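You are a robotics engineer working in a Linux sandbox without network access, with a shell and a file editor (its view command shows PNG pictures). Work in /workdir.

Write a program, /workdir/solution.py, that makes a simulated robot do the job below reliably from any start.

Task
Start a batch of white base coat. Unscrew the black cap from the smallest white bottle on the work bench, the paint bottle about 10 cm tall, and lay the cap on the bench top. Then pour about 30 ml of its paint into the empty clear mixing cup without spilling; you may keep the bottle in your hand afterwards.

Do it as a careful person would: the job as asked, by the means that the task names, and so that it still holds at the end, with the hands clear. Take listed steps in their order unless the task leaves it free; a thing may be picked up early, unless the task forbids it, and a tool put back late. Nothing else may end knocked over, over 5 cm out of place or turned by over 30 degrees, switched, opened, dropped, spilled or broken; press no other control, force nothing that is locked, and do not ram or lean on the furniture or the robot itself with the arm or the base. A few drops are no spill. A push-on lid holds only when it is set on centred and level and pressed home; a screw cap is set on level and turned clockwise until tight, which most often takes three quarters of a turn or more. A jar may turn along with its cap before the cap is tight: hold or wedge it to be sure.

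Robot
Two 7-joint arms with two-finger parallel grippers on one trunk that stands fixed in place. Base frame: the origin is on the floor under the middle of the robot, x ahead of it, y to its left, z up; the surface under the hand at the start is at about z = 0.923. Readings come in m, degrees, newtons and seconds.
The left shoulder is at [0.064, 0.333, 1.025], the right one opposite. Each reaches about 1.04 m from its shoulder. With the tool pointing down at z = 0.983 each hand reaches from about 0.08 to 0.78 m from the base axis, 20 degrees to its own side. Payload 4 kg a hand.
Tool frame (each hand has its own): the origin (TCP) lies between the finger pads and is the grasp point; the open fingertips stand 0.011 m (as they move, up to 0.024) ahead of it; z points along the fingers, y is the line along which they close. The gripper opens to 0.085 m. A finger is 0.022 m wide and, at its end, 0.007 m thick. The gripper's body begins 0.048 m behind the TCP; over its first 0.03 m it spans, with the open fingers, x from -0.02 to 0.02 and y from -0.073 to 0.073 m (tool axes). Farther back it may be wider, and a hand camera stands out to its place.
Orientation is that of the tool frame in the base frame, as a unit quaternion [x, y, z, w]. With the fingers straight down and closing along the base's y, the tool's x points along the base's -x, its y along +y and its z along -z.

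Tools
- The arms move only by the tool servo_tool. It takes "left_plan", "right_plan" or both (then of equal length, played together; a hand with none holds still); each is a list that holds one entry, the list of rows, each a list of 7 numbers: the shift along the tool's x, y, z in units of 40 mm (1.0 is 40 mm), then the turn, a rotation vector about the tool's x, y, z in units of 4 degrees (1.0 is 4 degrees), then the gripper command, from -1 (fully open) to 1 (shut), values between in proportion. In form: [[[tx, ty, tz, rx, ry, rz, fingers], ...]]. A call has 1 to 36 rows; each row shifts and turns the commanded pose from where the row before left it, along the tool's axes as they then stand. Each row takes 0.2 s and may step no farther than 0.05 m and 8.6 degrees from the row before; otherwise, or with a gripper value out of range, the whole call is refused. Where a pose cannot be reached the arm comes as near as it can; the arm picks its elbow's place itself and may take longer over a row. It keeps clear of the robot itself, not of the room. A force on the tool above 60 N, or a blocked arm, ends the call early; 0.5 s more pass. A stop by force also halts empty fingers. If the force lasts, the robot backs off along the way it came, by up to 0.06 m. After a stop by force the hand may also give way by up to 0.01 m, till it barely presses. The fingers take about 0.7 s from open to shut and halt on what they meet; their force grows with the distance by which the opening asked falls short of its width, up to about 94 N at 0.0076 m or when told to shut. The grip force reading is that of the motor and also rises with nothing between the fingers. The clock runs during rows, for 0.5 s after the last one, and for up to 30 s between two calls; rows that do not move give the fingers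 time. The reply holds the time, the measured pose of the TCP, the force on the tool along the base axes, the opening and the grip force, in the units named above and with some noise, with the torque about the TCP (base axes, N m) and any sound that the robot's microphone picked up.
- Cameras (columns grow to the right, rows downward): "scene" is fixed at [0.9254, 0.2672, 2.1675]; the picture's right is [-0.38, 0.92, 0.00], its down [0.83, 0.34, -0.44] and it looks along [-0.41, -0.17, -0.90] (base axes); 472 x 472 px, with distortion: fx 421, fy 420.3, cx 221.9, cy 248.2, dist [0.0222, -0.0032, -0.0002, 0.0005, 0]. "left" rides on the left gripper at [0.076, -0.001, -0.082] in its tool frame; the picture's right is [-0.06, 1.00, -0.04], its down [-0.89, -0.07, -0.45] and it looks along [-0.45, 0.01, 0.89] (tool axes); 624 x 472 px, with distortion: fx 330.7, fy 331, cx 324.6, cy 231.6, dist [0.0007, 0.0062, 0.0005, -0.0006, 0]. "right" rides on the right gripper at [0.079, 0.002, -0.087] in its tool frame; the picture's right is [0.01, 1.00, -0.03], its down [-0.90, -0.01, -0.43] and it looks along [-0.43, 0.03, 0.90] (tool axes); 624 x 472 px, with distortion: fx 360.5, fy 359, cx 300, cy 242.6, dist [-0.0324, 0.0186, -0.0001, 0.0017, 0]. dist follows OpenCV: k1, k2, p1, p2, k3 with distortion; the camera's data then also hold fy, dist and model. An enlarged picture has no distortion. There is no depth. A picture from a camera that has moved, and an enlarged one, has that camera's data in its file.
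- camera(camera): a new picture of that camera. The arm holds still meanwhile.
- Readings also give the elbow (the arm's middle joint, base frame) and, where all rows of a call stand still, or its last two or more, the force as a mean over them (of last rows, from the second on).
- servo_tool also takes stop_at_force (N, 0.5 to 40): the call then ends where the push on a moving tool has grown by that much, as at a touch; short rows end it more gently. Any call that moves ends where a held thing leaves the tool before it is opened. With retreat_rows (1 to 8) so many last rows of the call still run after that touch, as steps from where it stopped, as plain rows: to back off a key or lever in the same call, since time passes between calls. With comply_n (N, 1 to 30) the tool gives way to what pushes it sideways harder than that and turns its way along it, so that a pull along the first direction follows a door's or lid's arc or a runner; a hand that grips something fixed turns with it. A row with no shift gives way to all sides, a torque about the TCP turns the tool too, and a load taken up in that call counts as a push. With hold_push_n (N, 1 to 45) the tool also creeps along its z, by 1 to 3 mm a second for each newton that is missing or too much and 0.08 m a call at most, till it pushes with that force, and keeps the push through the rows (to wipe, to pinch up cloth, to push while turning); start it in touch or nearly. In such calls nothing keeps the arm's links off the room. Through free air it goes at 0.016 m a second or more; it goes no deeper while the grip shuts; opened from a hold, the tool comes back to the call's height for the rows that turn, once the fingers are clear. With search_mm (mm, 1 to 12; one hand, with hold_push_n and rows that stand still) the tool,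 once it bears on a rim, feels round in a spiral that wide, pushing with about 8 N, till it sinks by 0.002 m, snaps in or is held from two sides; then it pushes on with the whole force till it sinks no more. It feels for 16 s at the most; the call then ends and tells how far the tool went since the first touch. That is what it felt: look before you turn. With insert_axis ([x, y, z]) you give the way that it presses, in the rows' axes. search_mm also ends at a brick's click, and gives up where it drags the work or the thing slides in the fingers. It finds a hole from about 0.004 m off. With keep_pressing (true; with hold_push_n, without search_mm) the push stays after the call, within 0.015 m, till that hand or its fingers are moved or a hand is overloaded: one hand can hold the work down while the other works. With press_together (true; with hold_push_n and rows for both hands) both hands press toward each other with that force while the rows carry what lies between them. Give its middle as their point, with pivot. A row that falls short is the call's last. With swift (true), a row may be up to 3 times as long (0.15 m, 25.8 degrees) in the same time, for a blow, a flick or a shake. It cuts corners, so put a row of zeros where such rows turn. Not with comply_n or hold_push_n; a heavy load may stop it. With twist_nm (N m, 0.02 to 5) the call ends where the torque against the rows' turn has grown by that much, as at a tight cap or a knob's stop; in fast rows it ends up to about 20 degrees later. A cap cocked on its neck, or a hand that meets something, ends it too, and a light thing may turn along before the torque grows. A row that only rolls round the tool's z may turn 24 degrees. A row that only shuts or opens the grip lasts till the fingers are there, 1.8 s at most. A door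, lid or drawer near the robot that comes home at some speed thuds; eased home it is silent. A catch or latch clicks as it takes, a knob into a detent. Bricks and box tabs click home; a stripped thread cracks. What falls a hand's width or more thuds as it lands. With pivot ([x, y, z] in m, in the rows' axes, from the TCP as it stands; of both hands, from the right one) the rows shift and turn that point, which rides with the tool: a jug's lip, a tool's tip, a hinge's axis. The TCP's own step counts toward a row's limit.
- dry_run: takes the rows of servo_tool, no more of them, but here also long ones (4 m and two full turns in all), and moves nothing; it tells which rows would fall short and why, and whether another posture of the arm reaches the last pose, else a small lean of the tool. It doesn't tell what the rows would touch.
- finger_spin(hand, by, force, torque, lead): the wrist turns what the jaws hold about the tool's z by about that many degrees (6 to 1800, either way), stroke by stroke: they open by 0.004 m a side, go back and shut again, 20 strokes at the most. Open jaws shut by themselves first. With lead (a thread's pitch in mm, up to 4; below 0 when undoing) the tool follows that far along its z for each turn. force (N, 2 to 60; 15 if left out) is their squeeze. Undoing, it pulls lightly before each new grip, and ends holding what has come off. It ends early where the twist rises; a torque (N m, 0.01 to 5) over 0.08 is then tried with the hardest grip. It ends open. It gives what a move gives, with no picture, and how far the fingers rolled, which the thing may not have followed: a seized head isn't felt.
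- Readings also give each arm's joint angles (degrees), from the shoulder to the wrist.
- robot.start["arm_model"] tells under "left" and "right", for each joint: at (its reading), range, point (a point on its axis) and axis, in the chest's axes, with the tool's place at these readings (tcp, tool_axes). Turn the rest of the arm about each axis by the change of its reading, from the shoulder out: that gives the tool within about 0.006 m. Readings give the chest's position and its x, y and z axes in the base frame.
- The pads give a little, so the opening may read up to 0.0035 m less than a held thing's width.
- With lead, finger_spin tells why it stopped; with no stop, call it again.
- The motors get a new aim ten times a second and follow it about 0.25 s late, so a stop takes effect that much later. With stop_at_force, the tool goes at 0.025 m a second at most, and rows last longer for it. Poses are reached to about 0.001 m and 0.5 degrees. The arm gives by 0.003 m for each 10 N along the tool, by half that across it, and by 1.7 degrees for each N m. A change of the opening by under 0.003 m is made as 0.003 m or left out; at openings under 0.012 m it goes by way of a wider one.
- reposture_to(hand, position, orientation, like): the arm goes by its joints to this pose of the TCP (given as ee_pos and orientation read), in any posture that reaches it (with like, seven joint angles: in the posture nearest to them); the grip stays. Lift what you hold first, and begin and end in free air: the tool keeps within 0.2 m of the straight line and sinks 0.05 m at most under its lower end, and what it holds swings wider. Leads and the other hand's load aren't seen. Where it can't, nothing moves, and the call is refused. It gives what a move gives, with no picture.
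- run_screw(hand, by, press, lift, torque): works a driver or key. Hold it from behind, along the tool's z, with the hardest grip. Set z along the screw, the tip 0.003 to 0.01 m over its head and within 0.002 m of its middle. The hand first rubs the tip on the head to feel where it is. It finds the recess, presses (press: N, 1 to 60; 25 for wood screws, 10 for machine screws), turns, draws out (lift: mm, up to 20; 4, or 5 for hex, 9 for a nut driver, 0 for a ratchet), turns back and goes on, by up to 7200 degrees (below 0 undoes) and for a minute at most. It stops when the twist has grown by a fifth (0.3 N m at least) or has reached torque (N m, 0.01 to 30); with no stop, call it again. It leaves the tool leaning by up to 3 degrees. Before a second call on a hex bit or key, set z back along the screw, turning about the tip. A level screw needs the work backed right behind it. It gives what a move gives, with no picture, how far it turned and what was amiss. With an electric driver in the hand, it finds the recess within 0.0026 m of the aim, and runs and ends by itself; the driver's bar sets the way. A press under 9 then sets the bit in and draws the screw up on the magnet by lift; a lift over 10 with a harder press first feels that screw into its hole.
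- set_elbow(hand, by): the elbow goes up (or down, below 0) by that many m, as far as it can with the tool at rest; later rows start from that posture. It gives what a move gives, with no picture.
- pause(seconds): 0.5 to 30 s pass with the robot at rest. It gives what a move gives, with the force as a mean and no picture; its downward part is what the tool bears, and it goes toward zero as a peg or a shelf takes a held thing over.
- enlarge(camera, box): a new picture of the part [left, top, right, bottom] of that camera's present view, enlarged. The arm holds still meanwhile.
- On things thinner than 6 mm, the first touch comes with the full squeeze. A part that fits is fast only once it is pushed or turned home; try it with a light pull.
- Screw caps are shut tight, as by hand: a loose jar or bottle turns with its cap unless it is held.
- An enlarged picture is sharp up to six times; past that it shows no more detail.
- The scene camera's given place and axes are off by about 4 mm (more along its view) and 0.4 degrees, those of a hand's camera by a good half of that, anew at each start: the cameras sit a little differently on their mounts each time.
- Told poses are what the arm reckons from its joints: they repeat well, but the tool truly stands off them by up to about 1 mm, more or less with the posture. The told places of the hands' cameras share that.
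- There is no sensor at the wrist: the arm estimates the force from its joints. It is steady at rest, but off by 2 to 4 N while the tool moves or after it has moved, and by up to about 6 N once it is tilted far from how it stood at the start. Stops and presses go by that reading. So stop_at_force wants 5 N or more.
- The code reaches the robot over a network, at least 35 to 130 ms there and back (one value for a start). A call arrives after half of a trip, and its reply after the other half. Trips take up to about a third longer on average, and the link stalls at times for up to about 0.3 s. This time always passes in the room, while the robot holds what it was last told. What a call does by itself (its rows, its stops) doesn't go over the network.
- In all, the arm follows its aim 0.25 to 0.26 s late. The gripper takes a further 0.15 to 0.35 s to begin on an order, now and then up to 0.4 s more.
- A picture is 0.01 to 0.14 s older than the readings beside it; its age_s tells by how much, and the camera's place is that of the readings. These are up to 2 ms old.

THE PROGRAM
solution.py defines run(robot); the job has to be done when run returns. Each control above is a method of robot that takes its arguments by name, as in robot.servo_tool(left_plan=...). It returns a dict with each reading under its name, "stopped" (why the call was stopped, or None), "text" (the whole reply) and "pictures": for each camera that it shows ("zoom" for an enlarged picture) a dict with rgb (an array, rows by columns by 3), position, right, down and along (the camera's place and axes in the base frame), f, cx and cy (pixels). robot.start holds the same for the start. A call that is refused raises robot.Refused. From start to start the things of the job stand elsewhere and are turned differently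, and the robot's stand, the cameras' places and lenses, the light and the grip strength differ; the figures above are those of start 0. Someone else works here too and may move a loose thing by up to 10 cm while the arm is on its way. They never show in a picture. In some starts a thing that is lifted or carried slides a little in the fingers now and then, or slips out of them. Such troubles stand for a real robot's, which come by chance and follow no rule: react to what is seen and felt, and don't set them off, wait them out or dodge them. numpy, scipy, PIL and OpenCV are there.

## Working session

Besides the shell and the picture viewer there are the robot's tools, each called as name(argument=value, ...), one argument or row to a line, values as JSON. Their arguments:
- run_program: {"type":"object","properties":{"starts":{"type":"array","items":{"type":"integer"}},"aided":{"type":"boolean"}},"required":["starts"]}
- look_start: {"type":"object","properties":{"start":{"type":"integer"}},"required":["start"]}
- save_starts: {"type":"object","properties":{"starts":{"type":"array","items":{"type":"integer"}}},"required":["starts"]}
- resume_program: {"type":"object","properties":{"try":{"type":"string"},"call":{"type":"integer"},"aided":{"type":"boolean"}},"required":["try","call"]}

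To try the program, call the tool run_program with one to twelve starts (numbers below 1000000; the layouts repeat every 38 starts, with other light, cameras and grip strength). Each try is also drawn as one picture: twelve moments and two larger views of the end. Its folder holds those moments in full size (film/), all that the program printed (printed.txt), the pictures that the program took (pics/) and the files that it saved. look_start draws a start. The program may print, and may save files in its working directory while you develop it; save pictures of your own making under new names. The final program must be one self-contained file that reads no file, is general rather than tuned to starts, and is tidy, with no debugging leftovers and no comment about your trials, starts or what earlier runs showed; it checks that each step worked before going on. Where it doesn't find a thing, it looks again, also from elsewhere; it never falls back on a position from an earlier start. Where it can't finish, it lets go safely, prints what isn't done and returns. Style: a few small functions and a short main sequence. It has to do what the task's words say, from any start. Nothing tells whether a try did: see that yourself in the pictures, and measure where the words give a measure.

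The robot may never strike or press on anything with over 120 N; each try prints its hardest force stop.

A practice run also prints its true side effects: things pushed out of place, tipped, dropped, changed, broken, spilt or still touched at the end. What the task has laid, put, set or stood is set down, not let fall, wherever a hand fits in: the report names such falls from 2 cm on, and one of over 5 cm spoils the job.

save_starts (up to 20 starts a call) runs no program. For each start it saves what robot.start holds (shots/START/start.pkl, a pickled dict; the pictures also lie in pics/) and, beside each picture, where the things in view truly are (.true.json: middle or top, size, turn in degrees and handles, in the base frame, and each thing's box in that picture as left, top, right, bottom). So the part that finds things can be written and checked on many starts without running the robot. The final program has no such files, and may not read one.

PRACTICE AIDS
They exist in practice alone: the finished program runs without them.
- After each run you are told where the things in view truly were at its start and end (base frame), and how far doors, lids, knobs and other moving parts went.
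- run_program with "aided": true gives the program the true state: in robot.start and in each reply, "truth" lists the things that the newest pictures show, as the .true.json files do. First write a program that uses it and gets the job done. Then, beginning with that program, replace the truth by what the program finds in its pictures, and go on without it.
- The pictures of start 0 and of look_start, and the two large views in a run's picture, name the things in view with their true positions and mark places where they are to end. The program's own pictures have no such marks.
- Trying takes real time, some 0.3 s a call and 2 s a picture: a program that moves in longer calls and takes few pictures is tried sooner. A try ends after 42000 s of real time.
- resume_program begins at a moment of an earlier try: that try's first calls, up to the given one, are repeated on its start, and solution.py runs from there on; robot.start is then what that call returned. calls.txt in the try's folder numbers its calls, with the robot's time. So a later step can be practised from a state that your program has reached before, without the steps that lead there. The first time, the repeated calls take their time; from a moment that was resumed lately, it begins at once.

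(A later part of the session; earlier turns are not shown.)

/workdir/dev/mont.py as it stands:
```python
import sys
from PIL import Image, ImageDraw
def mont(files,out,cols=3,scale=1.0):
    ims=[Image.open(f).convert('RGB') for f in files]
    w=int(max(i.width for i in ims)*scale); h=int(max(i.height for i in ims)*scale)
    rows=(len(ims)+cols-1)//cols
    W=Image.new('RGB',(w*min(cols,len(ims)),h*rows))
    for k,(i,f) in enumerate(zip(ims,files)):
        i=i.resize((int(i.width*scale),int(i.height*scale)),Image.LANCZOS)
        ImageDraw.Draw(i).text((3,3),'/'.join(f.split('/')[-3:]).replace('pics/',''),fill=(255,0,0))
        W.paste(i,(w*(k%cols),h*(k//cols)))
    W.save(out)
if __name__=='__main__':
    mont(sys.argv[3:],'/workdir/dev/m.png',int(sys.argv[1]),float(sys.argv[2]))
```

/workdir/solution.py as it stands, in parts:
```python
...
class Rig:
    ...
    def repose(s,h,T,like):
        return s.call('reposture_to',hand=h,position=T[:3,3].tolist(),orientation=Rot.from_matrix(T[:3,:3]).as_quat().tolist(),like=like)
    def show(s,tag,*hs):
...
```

resume_program(
  try="runs/004_start0",
  call=37,
  aided=true,
)

```text
start 0: the program ran to its end; ended at 153 s after 39 calls; force stops 1, the hardest at 62 N; side effects: spilled 5 ml or g; something was spilt; picture: runs/005_start0/film.png
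truly, at the start (base frame, m): white paint bottle middle [0.422, -0.179, 0.971], turned -167.0 degrees; work bench top top [0.569, 0.144, 0.923], turned -90.0 degrees; mixing cup middle [0.388, -0.031, 0.964], turned -59.0 degrees; bottle cap middle [0.422, -0.179, 1.015], turned -167.0 degrees; bottle cap middle [0.544, 0.173, 1.082], turned -120.0 degrees; gloss clear bottle middle [0.544, 0.173, 1.006], turned -120.0 degrees; paper slip middle [0.525, -0.116, 0.926], its own corners [[0.497, -0.105, 0.925], [0.53, -0.145, 0.925], [0.552, -0.127, 0.925], [0.519, -0.087, 0.925]], 100% lying open; cup lid middle [0.525, -0.116, 0.926], turned -90.0 degrees; nitrile glove middle [0.557, -0.273, 0.933]; plastic bag middle [0.305, -0.621, 0.956]; tracing pad middle [0.531, -0.544, 0.961], turned -81.0 degrees; sketch pad middle [0.538, -0.556, 0.972], turned -83.0 degrees; wrapped panel pack middle [0.529, -0.544, 0.94], turned -84.0 degrees; bottle cap middle [0.537, 0.386, 1.119], turned -74.0 degrees
truly, at the end (base frame, m): white paint bottle middle [0.378, 0.07, 1.105], turned -126.0 degrees; work bench top top [0.569, 0.144, 0.923], turned -90.0 degrees; mixing cup middle [0.398, -0.03, 0.964], turned -44.0 degrees; bottle cap middle [0.361, -0.308, 0.931], turned 44.0 degrees; bottle cap middle [0.544, 0.173, 1.082], turned -120.0 degrees; paper slip middle [0.525, -0.116, 0.926], its own corners [[0.497, -0.105, 0.925], [0.53, -0.145, 0.925], [0.552, -0.127, 0.925], [0.519, -0.087, 0.925]], 100% lying open; cup lid middle [0.525, -0.116, 0.926], turned -90.0 degrees; gloss clear bottle middle [0.544, 0.173, 1.006], turned -120.0 degrees; nitrile glove middle [0.557, -0.273, 0.933]; bottle cap middle [0.537, 0.386, 1.119], turned -74.0 degrees; reducer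 bottle middle [0.537, 0.386, 1.024], turned -74.0 degrees; nitrile glove middle [0.751, -0.256, 0.934]; tracing pad middle [0.531, -0.544, 0.961], turned -81.0 degrees; sketch pad middle [0.538, -0.556, 0.972], turned -83.0 degrees; wrapped panel pack middle [0.529, -0.544, 0.94], turned -84.0 degrees; cotton swab middle [0.745, 0.214, 0.924], turned -20.0 degrees
.0414] 20.3
MISS left 0.013149258056750246 time: 135.0
left_ee_pos: [0.3309, -0.0319, 1.0443]
left_orientation: [0.693, -0.021, 0.022, 0.721]
left_wrist_force: [-12.8, 13.6, 49.4]
left_ft_torque: [1.6, -0.07, -0.13]
left_finger_gap: 0.032
left_grip_force: 37.4
left_joint angles: [-5.2, 42.9, -21.6, 138.2, 79.0, -77.8, -84.7]
left_elbow: [0.3429, 0.3619, 1.3341]
right_ee_pos: [0.3872, -0.191, 1.0539]
right_orientation: [0.542, 0.543, 0.455, -0.453]
right_wrist_force: [0.3, 1.0, 0.9]
right_ft_torque: [-0.18, -0.02, 0.02]
right_finger_gap: 0.0849
right_grip_force: 0.1
right_joint angles: [-23.4, 31.3, 4.9, 120.5, 117.9, -95.6, -23.8]
right_elbow: [0.259, -0.4219, 1.384]
left joints allow a turn about the tool's z of: [260.0, -90.0]
chest position: [-0.0009, 0.0003, 1.0247]
chest axes: [[1.0, 0.0, 0.001], [0.0, 1.0, -0.0003], [-0.001, 0.0003, 1.0]]
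stops so far: 1, the hardest at 62 N
135.0 86 [15.2  9.6] [0.0763 0.0437] 32.5
STOPPED servo_tool stopped in row 1 (left hand): the arm was blocked (hand on something outside); the commanded pose is now the measured one
MISS left 0.010585605033303075 time: 136.3
left_ee_pos: [0.3313, -0.0314, 1.0417]
left_orientation: [0.693, -0.018, 0.011, 0.72]
left_wrist_force: [1.3, 2.1, -0.7]
left_ft_torque: [-0.4, -0.09, -0.75]
left_finger_gap: 0.0324
left_grip_force: 41.2
left_joint angles: [-4.2, 43.1, -19.9, 137.9, 79.9, -78.9, -86.0]
left_elbow: [0.3451, 0.3571, 1.3338]
right_ee_pos: [0.3886, -0.1913, 1.0532]
right_orientation: [0.541, 0.542, 0.455, -0.454]
right_wrist_force: [0.6, 0.6, -0.3]
right_ft_torque: [-0.06, -0.14, 0.03]
right_finger_gap: 0.0849
right_grip_force: 0.0
right_joint angles: [-23.4, 31.3, 4.9, 120.4, 117.9, -95.6, -23.9]
right_elbow: [0.259, -0.4219, 1.384]
left joints allow a turn about the tool's z of: [260.0, -90.0]
chest position: [0.0002, 0.0001, 1.0248]
chest axes: [[1.0, -0.0001, -0.0001], [0.0001, 1.0, 0.0], [0.0001, 0.0, 1.0]]
stops so far: 2, the hardest at 62 N
stopped in row 1 (left hand): the arm was blocked (hand on something outside); the commanded pose is now the measured one
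136.3 87 [ 4.6 10.2] [0.0871 0.0492] 17.7
137.2 88 [ 4.8 11.7] [0.0806 0.0635] 20.2
138.0 89 [ 4.8 10.8] [0.0828 0.07  ] 18.9
138.8 90 [ 4.7 12.3] [0.0803 0.0575] 20.9
139.7 90 [ 4.7 11.7] [0.0815 0.0631] 20.0
140.5 90 [ 4.8 12.3] [0.0796 0.0871] 21.1
141.3 90 [ 4.7 12.3] [0.079 0.081] 20.9
142.2 90 [ 4.8 12.5] [0.0815 0.0761] 21.4
144.0 90 [ 5.3 18.2] [0.0184 0.0204] 30.6
146.6 90 [11.1 18.4] [0.0181 0.0211] 39.6
```

```bash
cd /workdir; head -7 runs/005_start0/printed.txt | cut -c1-200; python3 dev/mont.py 4 0.75 $(ls runs/005_start0/pics/*zoom.png | sed -n '1,8p;14p;16,18p')
```

```text
[ 0.3873 -0.0278  0.9224] 0.95
MISS left 0.009756058714410109 time: 130.0
left_ee_pos: [0.3299, -0.0285, 1.0408]
left_orientation: [0.706, -0.132, 0.133, 0.683]
left_wrist_force: [0.0, 10.6, 28.9]
left_ft_torque: [1.27, -0.76, -0.47]
left_finger_gap: 0.032
```

View /workdir/dev/m.png

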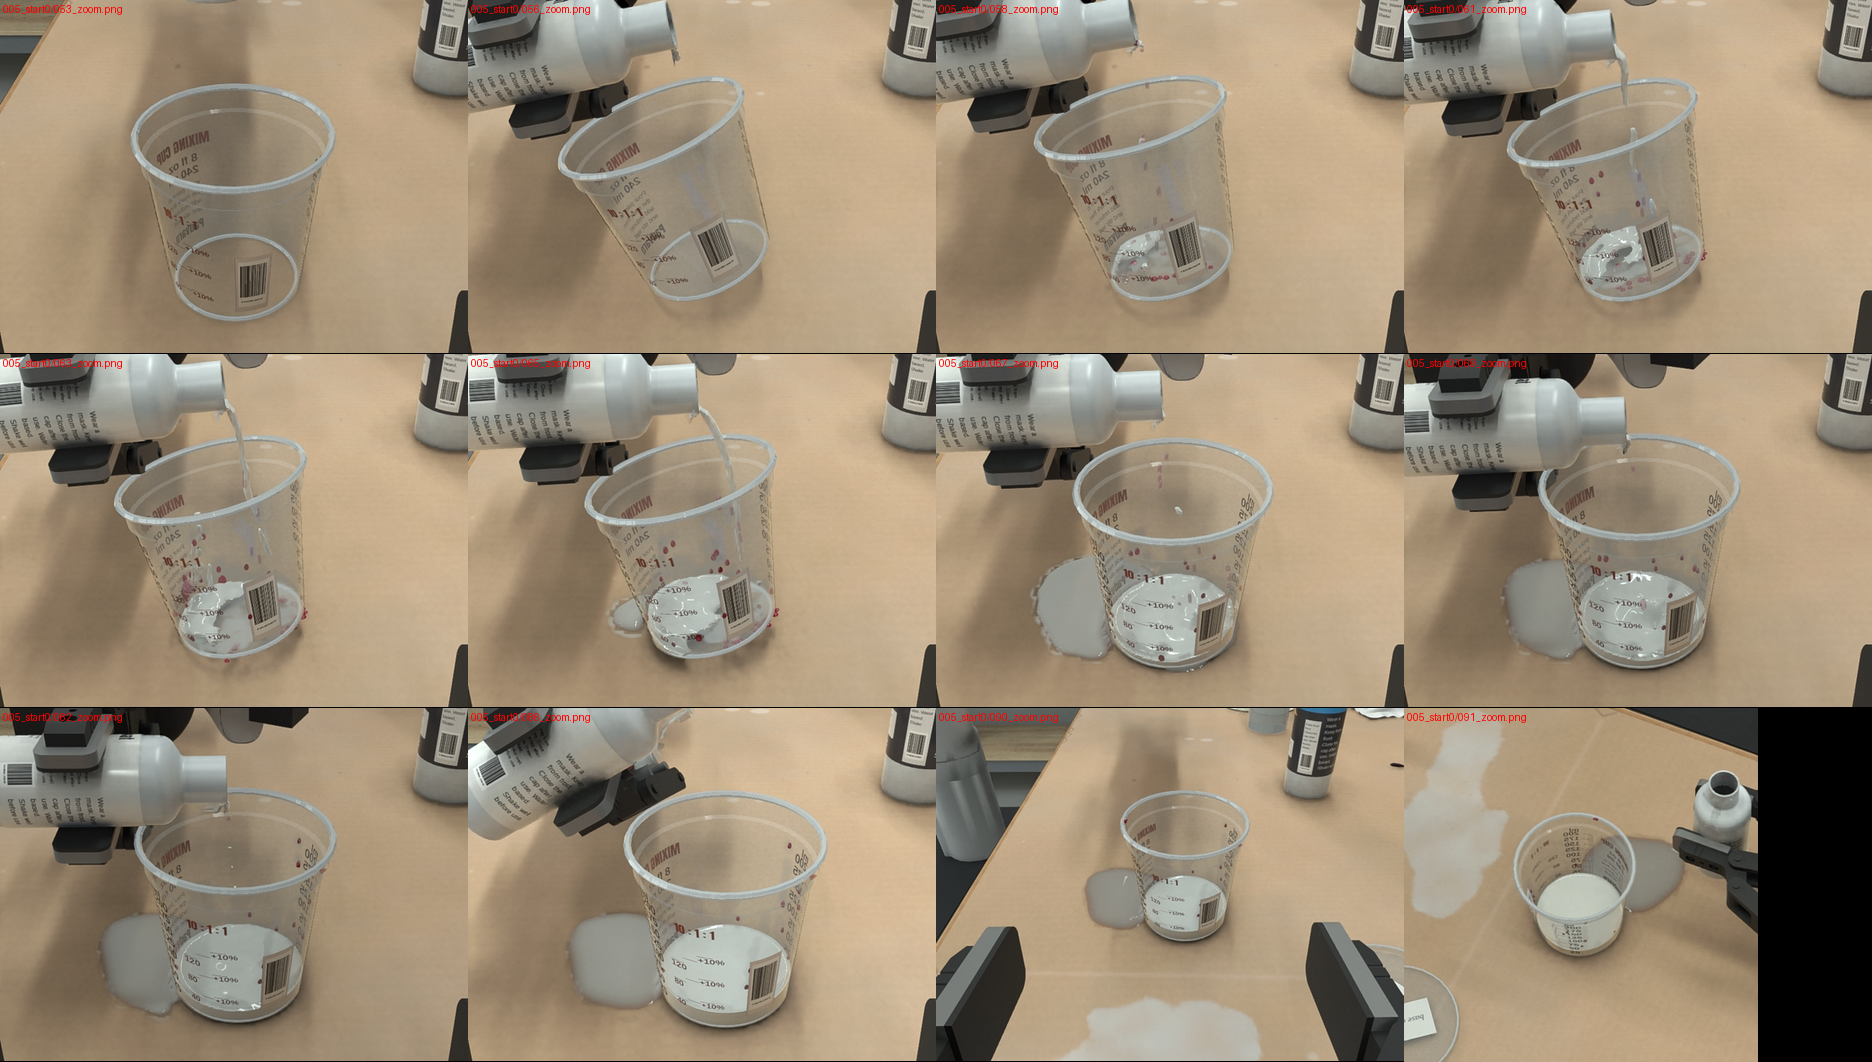

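```bash
cd /workdir; mkdir -p src; cat > src/a_base.py <<'E'
"""Uncap the small white paint bottle, lay the cap on the bench and pour 30 ml into the cup.

One hand lifts the bottle by its cap and passes it to the other. It then unscrews the cap, lays
it down and watches the level in the cup while the other hand pours. Lengths are in metres,
angles in degrees, poses are 4 x 4 matrices, and a thing's place is the middle of its foot.
"""
from itertools import product

import cv2
import numpy as np
from scipy import ndimage
from scipy.optimize import least_squares
from scipy.spatial.transform import Rotation

WANTED_ML = 30.0
UP = np.array([0.0, 0.0, 1.0])
SIDE = {"left": 1, "right": -1}
OTHER = {"left": "right", "right": "left"}
OPEN = 0.085
ROUGH_BENCH_Z = 0.92

BOTTLE_RADIUS, BOTTLE_HEIGHT, NECK_RADIUS = 0.018, 0.097, 0.009
CAP_RADIUS, CAP_HEIGHT, CAP_TOP = 0.0125, 0.017, 0.100
RIM_RADIUS, RIM_HEIGHT, FOOT_RADIUS = 0.0407, 0.0814, 0.02895
FLOOR_RADIUS, FLOOR_HEIGHT, WALL_SLOPE = 0.0298, 0.0012, 0.102
CAP_GRIP, BODY_GRIP = 0.109, 0.030  # heights of the two hands' TCPs over the bottle's foot

DOWNWARD_POSTURE = [15, 0, 0, 60, 0, 90, -10]
SIDEWAYS_POSTURE = [0, 29, 0, 129, 87, -88, -22]


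class Failed(Exception):
    """A step could not be done."""


# ---------------------------------------------------------------- geometry

def unit(vector):
    return np.asarray(vector, float) / np.linalg.norm(vector)


def heading(azimuth, elevation=0.0):
    a, e = np.radians([azimuth, elevation])
    return np.array([np.cos(a) * np.cos(e), np.sin(a) * np.cos(e), np.sin(e)])


def bearing(hand, point):
    """Azimuth of a point as seen from that hand's shoulder."""
    return np.degrees(np.arctan2(point[1] - 0.333 * SIDE[hand], point[0] - 0.064))


def pointing(position, azimuth, dip):
    """Tool pose with the fingers dipped below the level, closing level, the camera on top."""
    z, x = heading(azimuth, -dip), heading(azimuth, 90 - dip)
    return np.vstack([np.column_stack([x, np.cross(z, x), z, position]), [0, 0, 0, 1]])


def shifted(pose, offset):
    moved = pose.copy()
    moved[:3, 3] += offset
    return moved


def backed(pose, distance):
    return shifted(pose, -distance * pose[:3, 2])


def turned(pose, rotation_vector, centre):
    turn = np.eye(4)
    turn[:3, :3] = Rotation.from_rotvec(rotation_vector, degrees=True).as_matrix()
    turn[:3, 3] = centre - turn[:3, :3] @ centre
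    return turn @ pose


def subdivided(path, step, turn):
    """The path with poses put in, so that none is over a step or a turn from the last."""
    poses = [path[0]]
    for a, b in zip(path, path[1:]):
        shift = b[:3, 3] - a[:3, 3]
        spin = Rotation.from_matrix(b[:3, :3] @ a[:3, :3].T).as_rotvec(degrees=True)
        count = int(np.ceil(max(np.linalg.norm(shift) / step, np.linalg.norm(spin) / turn)))
        poses += [shifted(turned(a, spin * k / count, a[:3, 3]), shift * k / count)
                  for k in range(1, count + 1)]
    return poses


def ring(centre, radius, count=90):
    angle = np.linspace(0, 2 * np.pi, count, endpoint=False)
    return centre + radius * np.column_stack([np.cos(angle), np.sin(angle), 0 * angle])


# ---------------------------------------------------------------- the robot

class Hand:
    """One arm with its gripper and camera. Both hands share one dict of latest readings."""

    def __init__(self, robot, name, readings):
        self.robot, self.name, self.readings = robot, name, readings
        self.side = SIDE[name]
        self.opening = OPEN

    def call(self, tool, **arguments):
        reply = getattr(self.robot, tool)(**arguments)
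        self.readings.update(reply)
        return reply

    @property
    def pose(self):
        pose = np.eye(4)
        pose[:3, :3] = Rotation.from_quat(self.readings[self.name + "_orientation"]).as_matrix()
        pose[:3, 3] = self.readings[self.name + "_ee_pos"]
        return pose

    @property
    def gap(self):
        return self.readings[self.name + "_finger_gap"]

    def holds(self, radius):
        return abs(self.gap + 0.002 - 2 * radius) < 0.005 and self.gap > self.opening + 0.002

    def rows(self, path, step, turn):
        poses = subdivided([self.pose, *path], step, turn)
        steps = [np.linalg.inv(a) @ b for a, b in zip(poses, poses[1:])] or [np.eye(4)] * 2
        return [[*(s[:3, 3] / 0.04).tolist(),
                 *(Rotation.from_matrix(s[:3, :3]).as_rotvec(degrees=True) / 4).tolist(),
                 1 - 2 * self.opening / OPEN] for s in steps]

    def reaches(self, path):
        rows = self.rows(path, 1.0, 60)
        return "every row is in reach" in self.call("dry_run", **{self.name + "_plan": [rows]})["text"]

    def move(self, path, step=0.03, turn=6.0, **options):
        """Go through the poses. Returns why the arm was stopped, or None."""
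        rows = self.rows(path, step, turn)
        for first in range(0, len(rows), 36):
            plan = {self.name + "_plan": [rows[first:first + 36]]}
            stopped = self.call("servo_tool", **plan, **options)["stopped"]
            if stopped:
                return stopped
        return None

    def is_at(self, pose):
        return np.abs(self.pose - pose)[:3, 3].max() < 0.005 and np.abs(self.pose - pose).max() < 0.05

    def go(self, path, **options):
        stopped = self.move(path, **options)
        if not stopped and not self.is_at(path[-1]):
            stopped = self.move(path[-1:], **options)
        if stopped or not self.is_at(path[-1]):
            raise Failed(f"the {self.name} hand did not arrive ({stopped or 'out of reach'})")

    def grip(self, opening):
        self.opening = opening
        self.move([])

    def take_posture(self, pose, joints):
        self.call("reposture_to", hand=self.name, position=pose[:3, 3].tolist(), like=joints,
                  orientation=Rotation.from_matrix(pose[:3, :3]).as_quat().tolist())

    def picture(self):
        return self.call("camera", camera=self.name)["pictures"][self.name]

    def close_up(self, picture, point, span):
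        """Enlarge the present view, of which picture was taken, around a point."""
        half = 500 * span * pixels_per_mm(picture, point)
        size = np.array(picture["rgb"].shape[1::-1])
        middle = np.clip(project(picture, point), 0, size)
        box = np.clip([middle - half, middle + half], 0, size).astype(int).ravel().tolist()
        return self.call("enlarge", camera=self.name, box=box)["pictures"]["zoom"]


# ---------------------------------------------------------------- keeping clear

def hand_spheres(gap):
    """Rows of x, y, z, radius in the tool frame that cover fingers, cameras and wrist."""
    half = [(0, gap / 2 + 0.003, 0.012, 0.013), (0, gap / 2 + 0.008, -0.015, 0.02),
            (0, gap / 4 + 0.03, -0.05, 0.026), (0, 0.04, -0.08, 0.028), (0.055, 0.025, -0.155, 0.03)]
    trunk = [(0, 0, z, 0.05) for z in (-0.11, -0.15, -0.19, -0.23, -0.27)]
    return np.vstack([half, np.multiply(half, [1, -1, 1, 1]), trunk,
                      (0, 0, -0.31, 0.07), (0.082, 0, -0.092, 0.027)])


def laden_spheres(pose, foot):
    """The spheres of a hand at that pose together with the bottle standing at foot."""
    axis = foot + np.outer(np.linspace(0.008, 0.092, 8), UP)
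    radii = [0.021] * 6 + [0.017, 0.012]
    bottle = np.column_stack([(axis - pose[:3, 3]) @ pose[:3, :3], radii])
    return np.vstack([hand_spheres(2 * BOTTLE_RADIUS), bottle])


def as_cylinders(pose, spheres):
    """Upright cylinders (x, y, radius, bottom, top) round the spheres of a hand at that pose."""
    x, y, z = (spheres[:, :3] @ pose[:3, :3].T + pose[:3, 3]).T
    return list(zip(x, y, spheres[:, 3], z - spheres[:, 3], z + spheres[:, 3]))


def standing(foot, radius, height):
    return (foot[0], foot[1], radius, foot[2], foot[2] + height)


def clearance(path, spheres, cylinders):
    """The least distance between the spheres, carried along the path, and the cylinders."""
    poses = np.array(subdivided(path, 0.02, 6))
    centres = spheres[:, :3] @ poses[:, :3, :3].transpose(0, 2, 1) + poses[:, None, :3, 3]
    x, y, z = centres.transpose(2, 0, 1)[..., None]
    cx, cy, radius, bottom, top = np.transpose(cylinders)
    aside = np.maximum(np.hypot(x - cx, y - cy) - radius, 0)
    over = np.maximum(np.maximum(z - top, bottom - z), 0)
    return (np.hypot(aside, over) - spheres[:, 3:]).min()


def route(start, goal, spheres, cylinders):
    """The lowest way up, across and down to the goal that keeps clear."""
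    needed = min(0.03, *(clearance([end], spheres, cylinders) - 0.002 for end in (start, goal)))
    for height in max(start[2, 3], goal[2, 3]) + np.arange(0, 0.25, 0.03):
        path = [shifted(end, (height - end[2, 3]) * UP) for end in (start, goal)] + [goal]
        if clearance([start, *path], spheres, cylinders) >= needed:
            break
    return path


def choose(hand, options, plan, what):
    """The first option whose plan (room, path, result) is in reach and has ample or enough room."""
    tight = []
    for option in options:
        room, path, result = plan(*option)
        if room >= 0.028 and hand.reaches(path):
            return result
        if 0.008 < room < 0.028:
            tight.append((room, path, result))
    for _, path, result in sorted(tight, key=lambda entry: -entry[0]):
        if hand.reaches(path):
            return result
    raise Failed(f"there is no clear way to {what}")


E
cat > src/b_vision.py <<'E'
# ---------------------------------------------------------------- seeing

def project(picture, points):
    offset = points - picture["position"]
    depth = np.maximum(offset @ picture["along"], 0.01)
    x, y = offset @ picture["right"] / depth, offset @ picture["down"] / depth
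    k1, k2, p1, p2, k3 = picture.get("dist", np.zeros(5))
    r2 = np.minimum(x * x + y * y, 2.0)
    gain = 1 + r2 * (k1 + r2 * (k2 + r2 * k3)) + 2 * (p1 * y + p2 * x)
    return np.stack([picture["f"] * (x * gain + p2 * r2) + picture["cx"],
                     picture.get("fy", picture["f"]) * (y * gain + p1 * r2) + picture["cy"]], -1)


def pixels_per_mm(picture, point):
    return picture["f"] / ((point - picture["position"]) @ picture["along"]) / 1000


def sample(image, pixels, outside=0.0):
    return ndimage.map_coordinates(image, [pixels[..., 1], pixels[..., 0]], order=1, cval=outside)


def smoothed(picture, sigma):
    return cv2.GaussianBlur(picture["rgb"].astype(np.float32), (0, 0), max(sigma, 0.5)) + 10


def paleness(picture, sigma):
    """Log of blue over red: low on the tan bench, in light or shade, and high on white things."""
    rgb = smoothed(picture, sigma)
    return np.log(rgb[..., 2] / rgb[..., 0])


def outward(outline):
    """Unit normals of a closed outline in a picture."""
    along = np.roll(outline, -1, 0) - np.roll(outline, 1, 0)
    normals = along[:, ::-1] * [1, -1] / np.linalg.norm(along, axis=1, keepdims=True)
    return normals * np.sign(np.sum((outline - outline.mean(0)) * normals))


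def cup_rings(foot, count=90):
    return np.array([ring(foot + RIM_HEIGHT * UP, RIM_RADIUS, count),
                     ring(foot + 0.001 * UP, FOOT_RADIUS, count)])


def fit_cup(picture, foot):
    scale = pixels_per_mm(picture, foot)
    ridges = paleness(picture, 0.8 * scale) - paleness(picture, 2 * scale)
    for reach in (8, 4, 2, 2):
        rings = project(picture, cup_rings(foot))
        normals = np.array([outward(outline) for outline in rings])
        offsets = np.linspace(-reach, reach, 61) * scale
        best = sample(ridges, rings + offsets[:, None, None, None] * normals).argmax(0)
        seen = rings + offsets[best][..., None] * normals
        fit = least_squares(lambda p: np.sum((project(picture, cup_rings(p)) - seen) * normals, -1).ravel() / scale,
                            foot, loss="cauchy", f_scale=0.3, x_scale=0.001)
        foot = fit.x
    return foot, np.mean(np.abs(fit.fun) < 0.4)


def paint_ml(picture, foot):
    scale = pixels_per_mm(picture, foot)
    pale = paleness(picture, 0.25 * scale)
    depths = np.arange(0, 0.022, 0.0001)
    radii = FLOOR_RADIUS + WALL_SLOPE * depths
    toward = ring(0, 1) @ unit((picture["position"] - foot) * [1, 1, 0])
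    S = []
    for depth, radius in zip(depths, radii):
        edge = project(picture, ring(foot + (FLOOR_HEIGHT + depth) * UP, radius))
        across = 0.5 * scale * outward(edge)
        e = np.clip(sample(pale, edge - across) - sample(pale, edge + across), -0.15, 0.15)
        S.append([e[toward > 0.4].mean(), e[toward < -0.4].mean()])
    S = np.array(S)
    volumes = 1e6 * np.pi / 3 * depths * (FLOOR_RADIUS ** 2 + FLOOR_RADIUS * radii + radii ** 2)
    print('   level', volumes[S.argmax(0)].round(1), S.max(0).round(3))
    return volumes[S.argmax(0)].mean() if S.max(0).min() > 0.03 else 0


E
cat > dev/aided1.py <<'E'
np.set_printoptions(precision=4,suppress=True,linewidth=160)
def tr(R,name,near=None):
    l=[t for t in R['truth'] if t['name']==name]
    if near is not None: l.sort(key=lambda t:np.linalg.norm(np.array(t['centre'])-near))
    return l[0] if l else None
def inhand(tag,h,name='white paint bottle'):
    t=tr(h.readings,name,h.pose[:3,3]); P=h.pose
    print(tag,h.readings['time'],h.name,'gap',h.gap,None if t is None else (((np.array(t['centre'])-P[:3,3])@P[:3,:3]*1000).round(),t['tilt']),np.round(h.readings[h.name+'_joint angles']).astype(int))
def run(robot):
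    try: job(robot)
    except Failed as e: print('FAILED',e)
def pour_pose(cup,az,swing,tilt):
    towards=heading(az+swing)
    lip=cup+(RIM_HEIGHT+np.interp(tilt,[0,45,60,75,90],[0.14,0.105,0.065,0.038,0.025]))*UP
    upright=pointing(lip-NECK_RADIUS*towards-(BOTTLE_HEIGHT-BODY_GRIP)*UP,az,0)
    return turned(upright,tilt*np.cross(UP,towards),lip)
def job(robot):
    R=dict(robot.start); hands={n:Hand(robot,n,R) for n in SIDE}; seen={t['name']:t for t in R['truth']}
    for h in hands.values(): h.take_posture(pointing([0.36,0.2*h.side,1.34],-15*h.side,55),DOWNWARD_POSTURE)
    for h in hands.values():
        h.picture(); seen.update({t['name']:t for t in R['truth']}); home=h.pose
        h.go([pointing([0.62,0.2*h.side,1.34],-10*h.side,48)]); h.picture(); seen.update({t['name']:t for t in R['truth']})
        h.go([home])
    import json; json.dump(seen,open('seen.json','w'))
    foot=lambda t:np.array([*t['centre'][:2],t['foot_top_z'][0]])
    B=foot(seen['white paint bottle']); cup=foot(seen['mixing cup']); z0=B[2]
    others=[standing(foot(t),0.033,t['size'][2]+0.003) for n,t in seen.items() if n.endswith('bottle') and not n.startswith('white')]
    things=others+[standing(cup,0.042,RIM_HEIGHT)]
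    C=hands['left' if B[1]>0 else 'right']; H=hands[OTHER[C.name]]
    H.take_posture(pointing([0.38,0.26*H.side,z0+0.30],-100*H.side,0),SIDEWAYS_POSTURE)
    W=np.array([0.38,0,z0+0.13])
    def plan(dip,yaw):
        grasp=pointing(B+(CAP_TOP-0.007)*UP,bearing(C.name,B)+yaw,dip); grasp=backed(grasp,0.016); hover=backed(grasp,0.07)
        meet=backed(pointing(W+(CAP_TOP-0.007)*UP,0,dip),0.016)
        cyl=things+as_cylinders(H.pose,hand_spheres(OPEN))
        e=hand_spheres(OPEN); l=laden_spheres(grasp,B)
        out=route(C.pose,hover,e,cyl); back=[hover]+route(hover,meet,l,cyl)
        return min(clearance(out+[grasp],e,cyl),clearance([grasp]+back,l,cyl)),out+[grasp]+back,(out,grasp,back,dip,yaw)
    out,grasp,back,dip,yaw=choose(C,product((90,75,60,50),(0,30,-30,60,-60,90,-90)),plan,'pick'); print('pick',C.name,dip,yaw)
    C.go(out); C.close_up(C.picture(),B+0.07*UP,0.1)
    B2=foot(tr(R,'white paint bottle'))
    if np.linalg.norm(B2-B)>0.003:
        print('MOVED',B2-B); B=B2
        out,grasp,back,dip,yaw=choose(C,product((90,75,60,50),(0,30,-30,60,-60,90,-90)),plan,'pick'); C.go(out); C.close_up(C.picture(),B+0.07*UP,0.1)
    C.go([grasp]); inhand('at',C); C.grip(0); inhand('gripped',C)
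    s=C.move(back); inhand('carried',C)
    if s: print('STOP',s); C.call('pause',seconds=2); C.picture(); return
    G=pointing(W+BODY_GRIP*UP,-90*H.side,0)
    H.go([backed(G,0.12),G]); H.grip(0.027); H.picture(); inhand('H closed',H); C.grip(0.045); inhand('C open',H)
    C.go([pointing(W+CAP_GRIP*UP,0,90)])
    r=C.call('finger_spin',hand=C.name,by=-1080,force=40,lead=-3,torque=2); print(r['stopped'],r.get('fingers rolled'),r.get('strokes')); inhand('spun',H); inhand('spun',C,'bottle cap')
    C.opening=0
    C.go([backed(C.pose,0.04)]); H.picture()
    held=laden_spheres(G,W)
    H.go([shifted(backed(G,0.15),0.0*UP)],step=0.015)
    T=seen['work bench top']['top']
    spots=[np.array([T[0]+dx,y*C.side,z0]) for dx in (-0.25,-0.2) for y in (0.25,0.15,0.3,0.05)]
    def plan(spot,yaw):
        low=pointing(spot+0.05*UP,bearing(C.name,spot)+yaw,90); over=backed(low,0.05); cyl=things+as_cylinders(H.pose,held); e=hand_spheres(0.04)
        way=route(C.pose,pointing(over[:3,3],bearing(C.name,spot)+yaw,60),e,cyl)+[low]
        return clearance(way,e,cyl),way,way
    way=choose(C,product(spots,(0,60,-60)),plan,'lay')
    s=C.move(way); inhand('over',C,'bottle cap')
    if s: print('STOP',s); C.call('pause',seconds=2); C.picture(); return
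    C.picture()
    s=C.move([backed(C.pose,-0.035)],step=0.002,stop_at_force=6); print('touch',C.pose[2,3]-z0); C.grip(0.05); C.go([way[-1],way[-2]]); C.picture(); C.grip(OPEN)
    cup=foot(tr(R,'mixing cup') or seen['mixing cup']); things=others+[standing(cup,0.042,RIM_HEIGHT)]
    def plan(daz,swing):
        az=bearing(H.name,cup)-daz*H.side; swing*=H.side
        tilts=[pour_pose(cup,az,swing,t) for t in (45,60,75,90,105)]
        top=[shifted(p,UP*(z0+0.28-p[2,3])) for p in (H.pose,pour_pose(cup,az,swing,0))]
        way=top+tilts
        return min(clearance(way,held,others),clearance(way,held,things[-1:])+0.018),way,(top,az,swing)
    C.go([shifted(C.pose,0.1*UP-0.05*heading(bearing(C.name,C.pose[:3,3]))),pointing([0.36,0.3*C.side,1.3],-15*C.side,55)])
    top,az,swing=choose(H,product((20,0,40,60,-20,80),(-50,50,-70,70,-30,30,0)),plan,'pour'); print('pour',az-bearing(H.name,cup),swing)
    busy=sum((as_cylinders(pour_pose(cup,az,swing,t),held) for t in (45,90)),[])+sum((as_cylinders(p,held) for p in subdivided([H.pose]+top,0.1,30)),[])
    def plan(dist,daz):
        V=backed(pointing(cup+0.02*UP,bearing(C.name,cup)-daz*C.side,25),dist); e=hand_spheres(OPEN)
        way=route(C.pose,V,e,things)
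        eye=V[:3,:3]@[0.076,0,-0.082]+V[:3,3]
        sight=np.column_stack([np.linspace(cup+0.01*UP,eye,20),np.linspace(0.03,0,20)])
        return min(clearance(way,e,things),clearance([V],e,busy),clearance([np.eye(4)],sight,others+as_cylinders(pour_pose(cup,az,swing,85),held))+0.02),way,(way,dist,daz)
    way,dist,daz=choose(C,product((0.2,0.28,0.36),(40,20,60,0,80,-20)),plan,'view'); print('view',dist,daz)
    C.go(way); p=C.picture(); c,q=fit_cup(C.close_up(p,cup+0.05*UP,0.15),cup); print('cup',c-cup,q); inhand('view',C)
    P=lambda t:pour_pose(cup,az,swing,t)
    s=H.move(top+[P(45)],step=0.015,turn=3); inhand('45',H)
    if s: print('STOP',s); return
    cup2=foot(tr(R,'mixing cup'))
    if np.linalg.norm(cup2-cup)>0.003: print('CUP MOVED',cup2-cup); return
    H.go([P(60),P(68)],step=0.01,turn=2); t=68; v=0
    for i in range(40):
        t+=2 if v<8 else 1
        H.move([P(t)]); print(R['time'],t,end='')
        v=paint_ml(C.close_up(p,cup+0.05*UP,0.15),c)
        if v>27.5 or t>100: break
    H.go([P(75),P(60)],step=0.01,turn=2); inhand('60',H); H.call('pause',seconds=2); paint_ml(C.close_up(p,cup+0.05*UP,0.15),c)
    H.go([P(45),top[-1]],step=0.015,turn=3); print('final',paint_ml(C.close_up(p,cup+0.05*UP,0.2),c))
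E
cat src/a_base.py src/b_vision.py dev/aided1.py > solution.py
```

```text
(no output)
```

run_program(
  starts=[1,2,3],
  aided=true,
)

```text
start 1: the program ran to its end; ended at 172 s after 86 calls; force stops 0; side effects: none; picture: runs/006_start1/film.png
truly, at the start (base frame, m): white paint bottle middle [0.433, 0.042, 0.971], turned -40.0 degrees; work bench top top [0.648, -0.088, 0.923], turned 94.0 degrees; mixing cup middle [0.817, -0.081, 0.964], turned -95.0 degrees; bottle cap middle [0.433, 0.042, 1.015], turned -40.0 degrees; cotton swab middle [0.416, -0.185, 0.925], turned 165.0 degrees; nitrile glove middle [0.44, 0.299, 0.934]; bottle cap middle [0.681, -0.092, 1.082], turned 108.0 degrees; bottle cap middle [0.697, -0.304, 1.119], turned 58.0 degrees; gloss clear bottle middle [0.681, -0.092, 1.006], turned 108.0 degrees; masking film roll middle [0.384, 0.451, 0.933], turned 162.0 degrees; bottle cap middle [0.618, -0.374, 1.015], turned 78.0 degrees; reducer bottle middle [0.697, -0.304, 1.024], turned 58.0 degrees; candy paint bottle middle [0.618, -0.374, 0.971], turned 78.0 degrees; nitrile glove middle [0.633, 0.328, 0.934]; paper slip middle [0.675, 0.173, 0.926], its own corners [[0.703, 0.164, 0.925], [0.668, 0.202, 0.925], [0.647, 0.182, 0.925], [0.683, 0.145, 0.925]], 100% lying open; cup lid middle [0.675, 0.173, 0.926], turned 94.0 degrees
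truly, at the end (base frame, m): white paint bottle middle [0.821, -0.089, 1.222], turned -28.0 degrees; work bench top top [0.648, -0.088, 0.923], turned 94.0 degrees; mixing cup middle [0.817, -0.081, 0.964], turned -95.0 degrees; paper slip middle [0.675, 0.173, 0.926], its own corners [[0.703, 0.164, 0.925], [0.668, 0.202, 0.925], [0.647, 0.182, 0.925], [0.683, 0.145, 0.925]], 100% lying open; cup lid middle [0.675, 0.173, 0.926], turned 94.0 degrees; bottle cap middle [0.681, -0.092, 1.082], turned 108.0 degrees; gloss clear bottle middle [0.681, -0.092, 1.006], turned 108.0 degrees; bottle cap middle [0.697, -0.304, 1.119], turned 58.0 degrees; nitrile glove middle [0.633, 0.328, 0.934]; reducer bottle middle [0.697, -0.304, 1.024], turned 58.0 degrees; nitrile glove middle [0.449, 0.316, 0.934]; bottle cap middle [0.618, -0.374, 1.015], turned 78.0 degrees; bottle cap middle [0.397, 0.25, 0.931], turned -16.0 degrees; candy paint bottle middle [0.618, -0.374, 0.971], turned 78.0 degrees; cotton swab middle [0.416, -0.185, 0.925], turned 165.0 degrees
truly, parts that move: right glasses arm turns from 84 (shut) to 0 (open) degrees: -0 at the start, -0 to -0 on the way, -0 at the end
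pick left 75 0
at 46.1 left gap 0.0853 (array([-12.,  -0.,  59.]), 0) [35 13 -3 97  1 56  0]
gripped 48.0 left gap 0.0245 (array([-11.,  -0.,  58.]), 0) [35 13 -3 97  1 56  0]
carried 51.1 left gap 0.0245 (array([-10.,   0.,  59.]), 1) [ 50  12  -5  73  13  85 -55]
H closed 56.4 right gap 0.034 (array([18., -1.,  3.]), 0) [-28  41 -44 129  91 -62 -17]
C open 58.0 right gap 0.034 (array([19., -1.,  2.]), 0) [-28  41 -44 129  91 -62 -17]
it has come off its thread and is still held -480.0 4
spun 101.6 right gap 0.034 (array([19., -0.,  2.]), 0) [-28  41 -44 129  91 -62 -17]
spun 101.6 left gap 0.0245 (array([ 1.,  1., 17.]), 1) [  55   21   16   58   -6  102 -161]
over 112.9 left gap 0.0245 (array([ 0.,  0., 17.]), 1) [ 53  13  49 111 -11  61  14]
touch 0.025799999999999934
pour 60.0 30
view 0.2 40
cup [-0.0027  0.0023  0.001 ] 0.9222222222222223
view 130.2 left gap 0.0853 (array([103., 432.,  49.]), 1) [147 -72  97  71  20  39  58]
45 142.3 right gap 0.0333 (array([19., -0.,  2.]), 46) [ -4  64  -8  16 139 -81 -83]
146.9 70   level [0.  0.6] [0.145 0.135]
147.7 72   level [0.  0.8] [0.143 0.132]
148.7 74   level [0.  0.8] [0.147 0.135]
149.9 76   level [0.  0.8] [0.14  0.132]
150.7 78   level [0.  0.8] [0.148 0.134]
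151.7 80   level [9.3 0.6] [0.059 0.114]
153.3 82   level [ 8.5 11.9] [0.101 0.103]
154.1 83   level [11.  16.2] [0.115 0.086]
155.7 84   level [11.9 20.9] [0.114 0.091]
156.5 85   level [14.8 20.6] [0.093 0.097]
157.8 86   level [20.3 21.8] [0.117 0.074]
158.6 87   level [24.4 23.5] [0.092 0.065]
159.4 88   level [22.1 27.4] [0.109 0.086]
160.2 89   level [24.1 28.3] [0.093 0.077]
161.1 90   level [25.9 30.7] [0.119 0.08 ]
60 164.9 right gap 0.0335 (array([20., -1.,  1.]), 61) [  3  59   9  25 136 -76 -76]
   level [31.6 35.5] [0.118 0.097]
   level [31.9 36.1] [0.106 0.097]
final 33.97086536537063

start 2: the program ran to its end; ended at 114 s after 41 calls; force stops 0; side effects: none; picture: runs/006_start2/film.png
truly, at the start (base frame, m): white paint bottle middle [0.636, 0.061, 0.969], turned 167.0 degrees; work bench top top [0.699, 0.154, 0.92], turned -93.0 degrees; mixing cup middle [0.808, -0.044, 0.961], turned 149.0 degrees; bottle cap middle [0.656, 0.165, 1.079], turned -100.0 degrees; bottle cap middle [0.636, 0.061, 1.012], turned 167.0 degrees; gloss clear bottle middle [0.656, 0.165, 1.003], turned -100.0 degrees; paper slip middle [0.641, -0.103, 0.923], its own corners [[0.615, -0.091, 0.922], [0.646, -0.132, 0.922], [0.668, -0.115, 0.922], [0.637, -0.074, 0.922]], 100% lying open; cup lid middle [0.641, -0.103, 0.923], turned -93.0 degrees; bottle cap middle [0.669, 0.385, 1.116], turned -103.0 degrees; nitrile glove middle [0.665, -0.261, 0.931]; reducer bottle middle [0.669, 0.385, 1.022], turned -103.0 degrees
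truly, at the end (base frame, m): white paint bottle middle [0.381, -0.148, 1.099], turned 162.0 degrees; work bench top top [0.699, 0.154, 0.92], turned -93.0 degrees; mixing cup middle [0.808, -0.044, 0.961], turned 149.0 degrees; bottle cap middle [0.656, 0.165, 1.079], turned -100.0 degrees; bottle cap middle [0.456, 0.178, 0.929], turned 60.0 degrees; paper slip middle [0.641, -0.103, 0.923], its own corners [[0.615, -0.091, 0.922], [0.646, -0.132, 0.922], [0.668, -0.115, 0.922], [0.637, -0.074, 0.922]], 100% lying open; cup lid middle [0.641, -0.103, 0.923], turned -93.0 degrees; gloss clear bottle middle [0.656, 0.165, 1.003], turned -100.0 degrees; bottle cap middle [0.669, 0.385, 1.116], turned -103.0 degrees; nitrile glove middle [0.665, -0.261, 0.931]; reducer bottle middle [0.669, 0.385, 1.022], turned -103.0 degrees
pick left 50 30
at 46.6 left gap 0.0853 (array([-29.,   0.,  50.]), 0) [ 35  26  -4  90  44  41 -71]
gripped 48.8 left gap 0.0244 (array([-28.,   0.,  50.]), 0) [ 35  26  -4  90  44  41 -72]
carried 52.4 left gap 0.0244 (array([-29.,  -0.,  51.]), 0) [ 56   6 -18  94  42  72 -83]
H closed 57.6 right gap 0.0324 (array([19.,  0.,  2.]), 0) [-27  41 -43 129  91 -62 -17]
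C open 59.3 right gap 0.0324 (array([19.,  0.,  2.]), 0) [-27  41 -43 129  91 -62 -17]
it has come off its thread and is still held -470.0 4
spun 103.8 right gap 0.0324 (array([19., -0.,  1.]), 0) [-27  41 -43 129  91 -62 -17]
spun 103.8 left gap 0.0244 (array([-0.,  0., 16.]), 0) [  51   21   10   58   -4  102 -153]
over 111.1 left gap 0.0 (array([135.,  83., 210.]), 0) [ 39  -2   6  84  15  80 -57]
STOP stopped in row 16 (left hand): the held thing left the tool; the commanded pose is now the measured one

start 3: the program ran to its end; ended at 177 s after 89 calls; force stops 0; side effects: none; picture: runs/006_start3/film.png
truly, at the start (base frame, m): white paint bottle middle [0.405, 0.021, 0.966], turned 15.0 degrees; work bench top top [0.552, 0.131, 0.917], turned -89.0 degrees; mixing cup middle [0.396, 0.212, 0.959], turned -10.0 degrees; bottle cap middle [0.405, 0.021, 1.009], turned 15.0 degrees; bottle cap middle [0.52, 0.141, 1.076], turned -31.0 degrees; bottle cap middle [0.514, 0.361, 1.113], turned -123.0 degrees; gloss clear bottle middle [0.52, 0.141, 1.0], turned -31.0 degrees; reducer bottle middle [0.514, 0.361, 1.019], turned -123.0 degrees; paper slip middle [0.514, -0.129, 0.92], its own corners [[0.486, -0.119, 0.92], [0.52, -0.158, 0.92], [0.541, -0.139, 0.92], [0.507, -0.1, 0.92]], 100% lying open; cup lid middle [0.514, -0.129, 0.921], turned -89.0 degrees; nitrile glove middle [0.549, -0.285, 0.928]; bottle cap middle [0.588, 0.403, 1.009], turned -60.0 degrees; candy paint bottle middle [0.588, 0.403, 0.966], turned -60.0 degrees
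truly, at the end (base frame, m): white paint bottle middle [0.392, 0.205, 1.215], turned 25.0 degrees; work bench top top [0.552, 0.131, 0.917], turned -89.0 degrees; mixing cup middle [0.396, 0.212, 0.959], turned -10.0 degrees; bottle cap middle [0.302, 0.25, 0.926], turned 36.0 degrees; bottle cap middle [0.52, 0.141, 1.076], turned -31.0 degrees; reducer bottle middle [0.514, 0.361, 1.019], turned -123.0 degrees; bottle cap middle [0.514, 0.361, 1.113], turned -123.0 degrees; gloss clear bottle middle [0.52, 0.141, 1.0], turned -31.0 degrees; bottle cap middle [0.588, 0.403, 1.009], turned -60.0 degrees; candy paint bottle middle [0.588, 0.403, 0.966], turned -60.0 degrees; sanding pad middle [0.547, 0.507, 0.919], turned -69.0 degrees; cotton swab middle [0.704, 0.231, 0.919], turned 4.0 degrees; light towel middle [0.506, 0.724, 0.924], its own corners [[0.347, 0.799, 0.919], [0.49, 0.58, 0.919], [0.679, 0.655, 0.919], [0.552, 0.872, 0.929]], 52% lying open; paper slip middle [0.514, -0.129, 0.92], its own corners [[0.486, -0.119, 0.92], [0.52, -0.158, 0.92], [0.541, -0.139, 0.92], [0.507, -0.1, 0.92]], 100% lying open
pick left 75 0
at 47.5 left gap 0.0853 (array([-11.,  -0.,  59.]), 0) [38 12 -4 99  1 54  0]
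gripped 50.4 left gap 0.0245 (array([-11.,  -0.,  59.]), 0) [38 12 -4 99  1 54  0]
carried 53.8 left gap 0.0245 (array([-11.,  -0.,  58.]), 0) [ 51  13  -4  74  13  85 -55]
H closed 58.6 right gap 0.0328 (array([19., -1.,  1.]), 0) [-26  41 -42 129  90 -63 -16]
C open 60.2 right gap 0.0328 (array([20., -0.,  0.]), 0) [-26  41 -42 129  90 -63 -16]
it has come off its thread and is still held -480.0 4
spun 104.5 right gap 0.0325 (array([19., -0.,  0.]), 0) [-26  41 -42 129  90 -62 -16]
spun 104.5 left gap 0.0245 (array([-0.,  1., 17.]), 1) [  56   21   18   59   -6  101 -160]
over 116.5 left gap 0.0245 (array([-1.,  0., 17.]), 1) [ 99 -12  72 125  13  59 -15]
touch 0.02529999999999999
pour 0.0 0
view 0.2 40
cup [0.0002 0.0007 0.0024] 0.9055555555555556
view 133.4 left gap 0.0848 (array([268., 193., 410.]), 0) [  90 -112   26  131   45   86    6]
45 144.5 right gap 0.0325 (array([18.,  0.,  0.]), 44) [ 83  13  31 108 -30  18  29]
148.9 70   level [0. 0.] [0.147 0.15 ]
149.9 72   level [0. 0.] [0.145 0.15 ]
150.9 74   level [0. 0.] [0.145 0.15 ]
151.9 76   level [0. 0.] [0.145 0.142]
152.9 78   level [0.  0.8] [0.138 0.14 ]
153.9 80   level [0.  0.8] [0.145 0.129]
155.1 82   level [0.  5.9] [0.072 0.064]
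156.2 84   level [ 7.9 12.2] [0.104 0.067]
157.2 85   level [13.3 15.3] [0.089 0.109]
158.4 86   level [18.5 17.7] [0.088 0.076]
160.1 87   level [16.8 22.3] [0.105 0.089]
161.1 88   level [19.4 21.8] [0.107 0.066]
162.1 89   level [20.9 27.4] [0.103 0.092]
163.2 90   level [22.9 26.5] [0.094 0.082]
164.2 91   level [26.8 27.4] [0.097 0.098]
165.2 92   level [28. 31.] [0.093 0.08 ]
60 169.3 right gap 0.0325 (array([19., -0.,  0.]), 60) [ 84  20  36  95 -22  40  19]
   level [33.4 35.5] [0.117 0.111]
   level [33.1 35.8] [0.101 0.11 ]
final 34.4209022912589
```

```bash
cd /workdir; P=runs/006_start; python3 dev/mont.py 4 0.75 $(ls ${P}1/pics/*.png | sed -n '4,9p') $(ls ${P}2/pics/*.png | tail -1) $(ls ${P}2/film/*.png | tail -1) $(ls ${P}1/pics/*.png | tail -3 | sed -n '1p;3p') $(ls ${P}3/pics/*.png | tail -3| sed -n '1p;3p')
```

```text
(no output)
```

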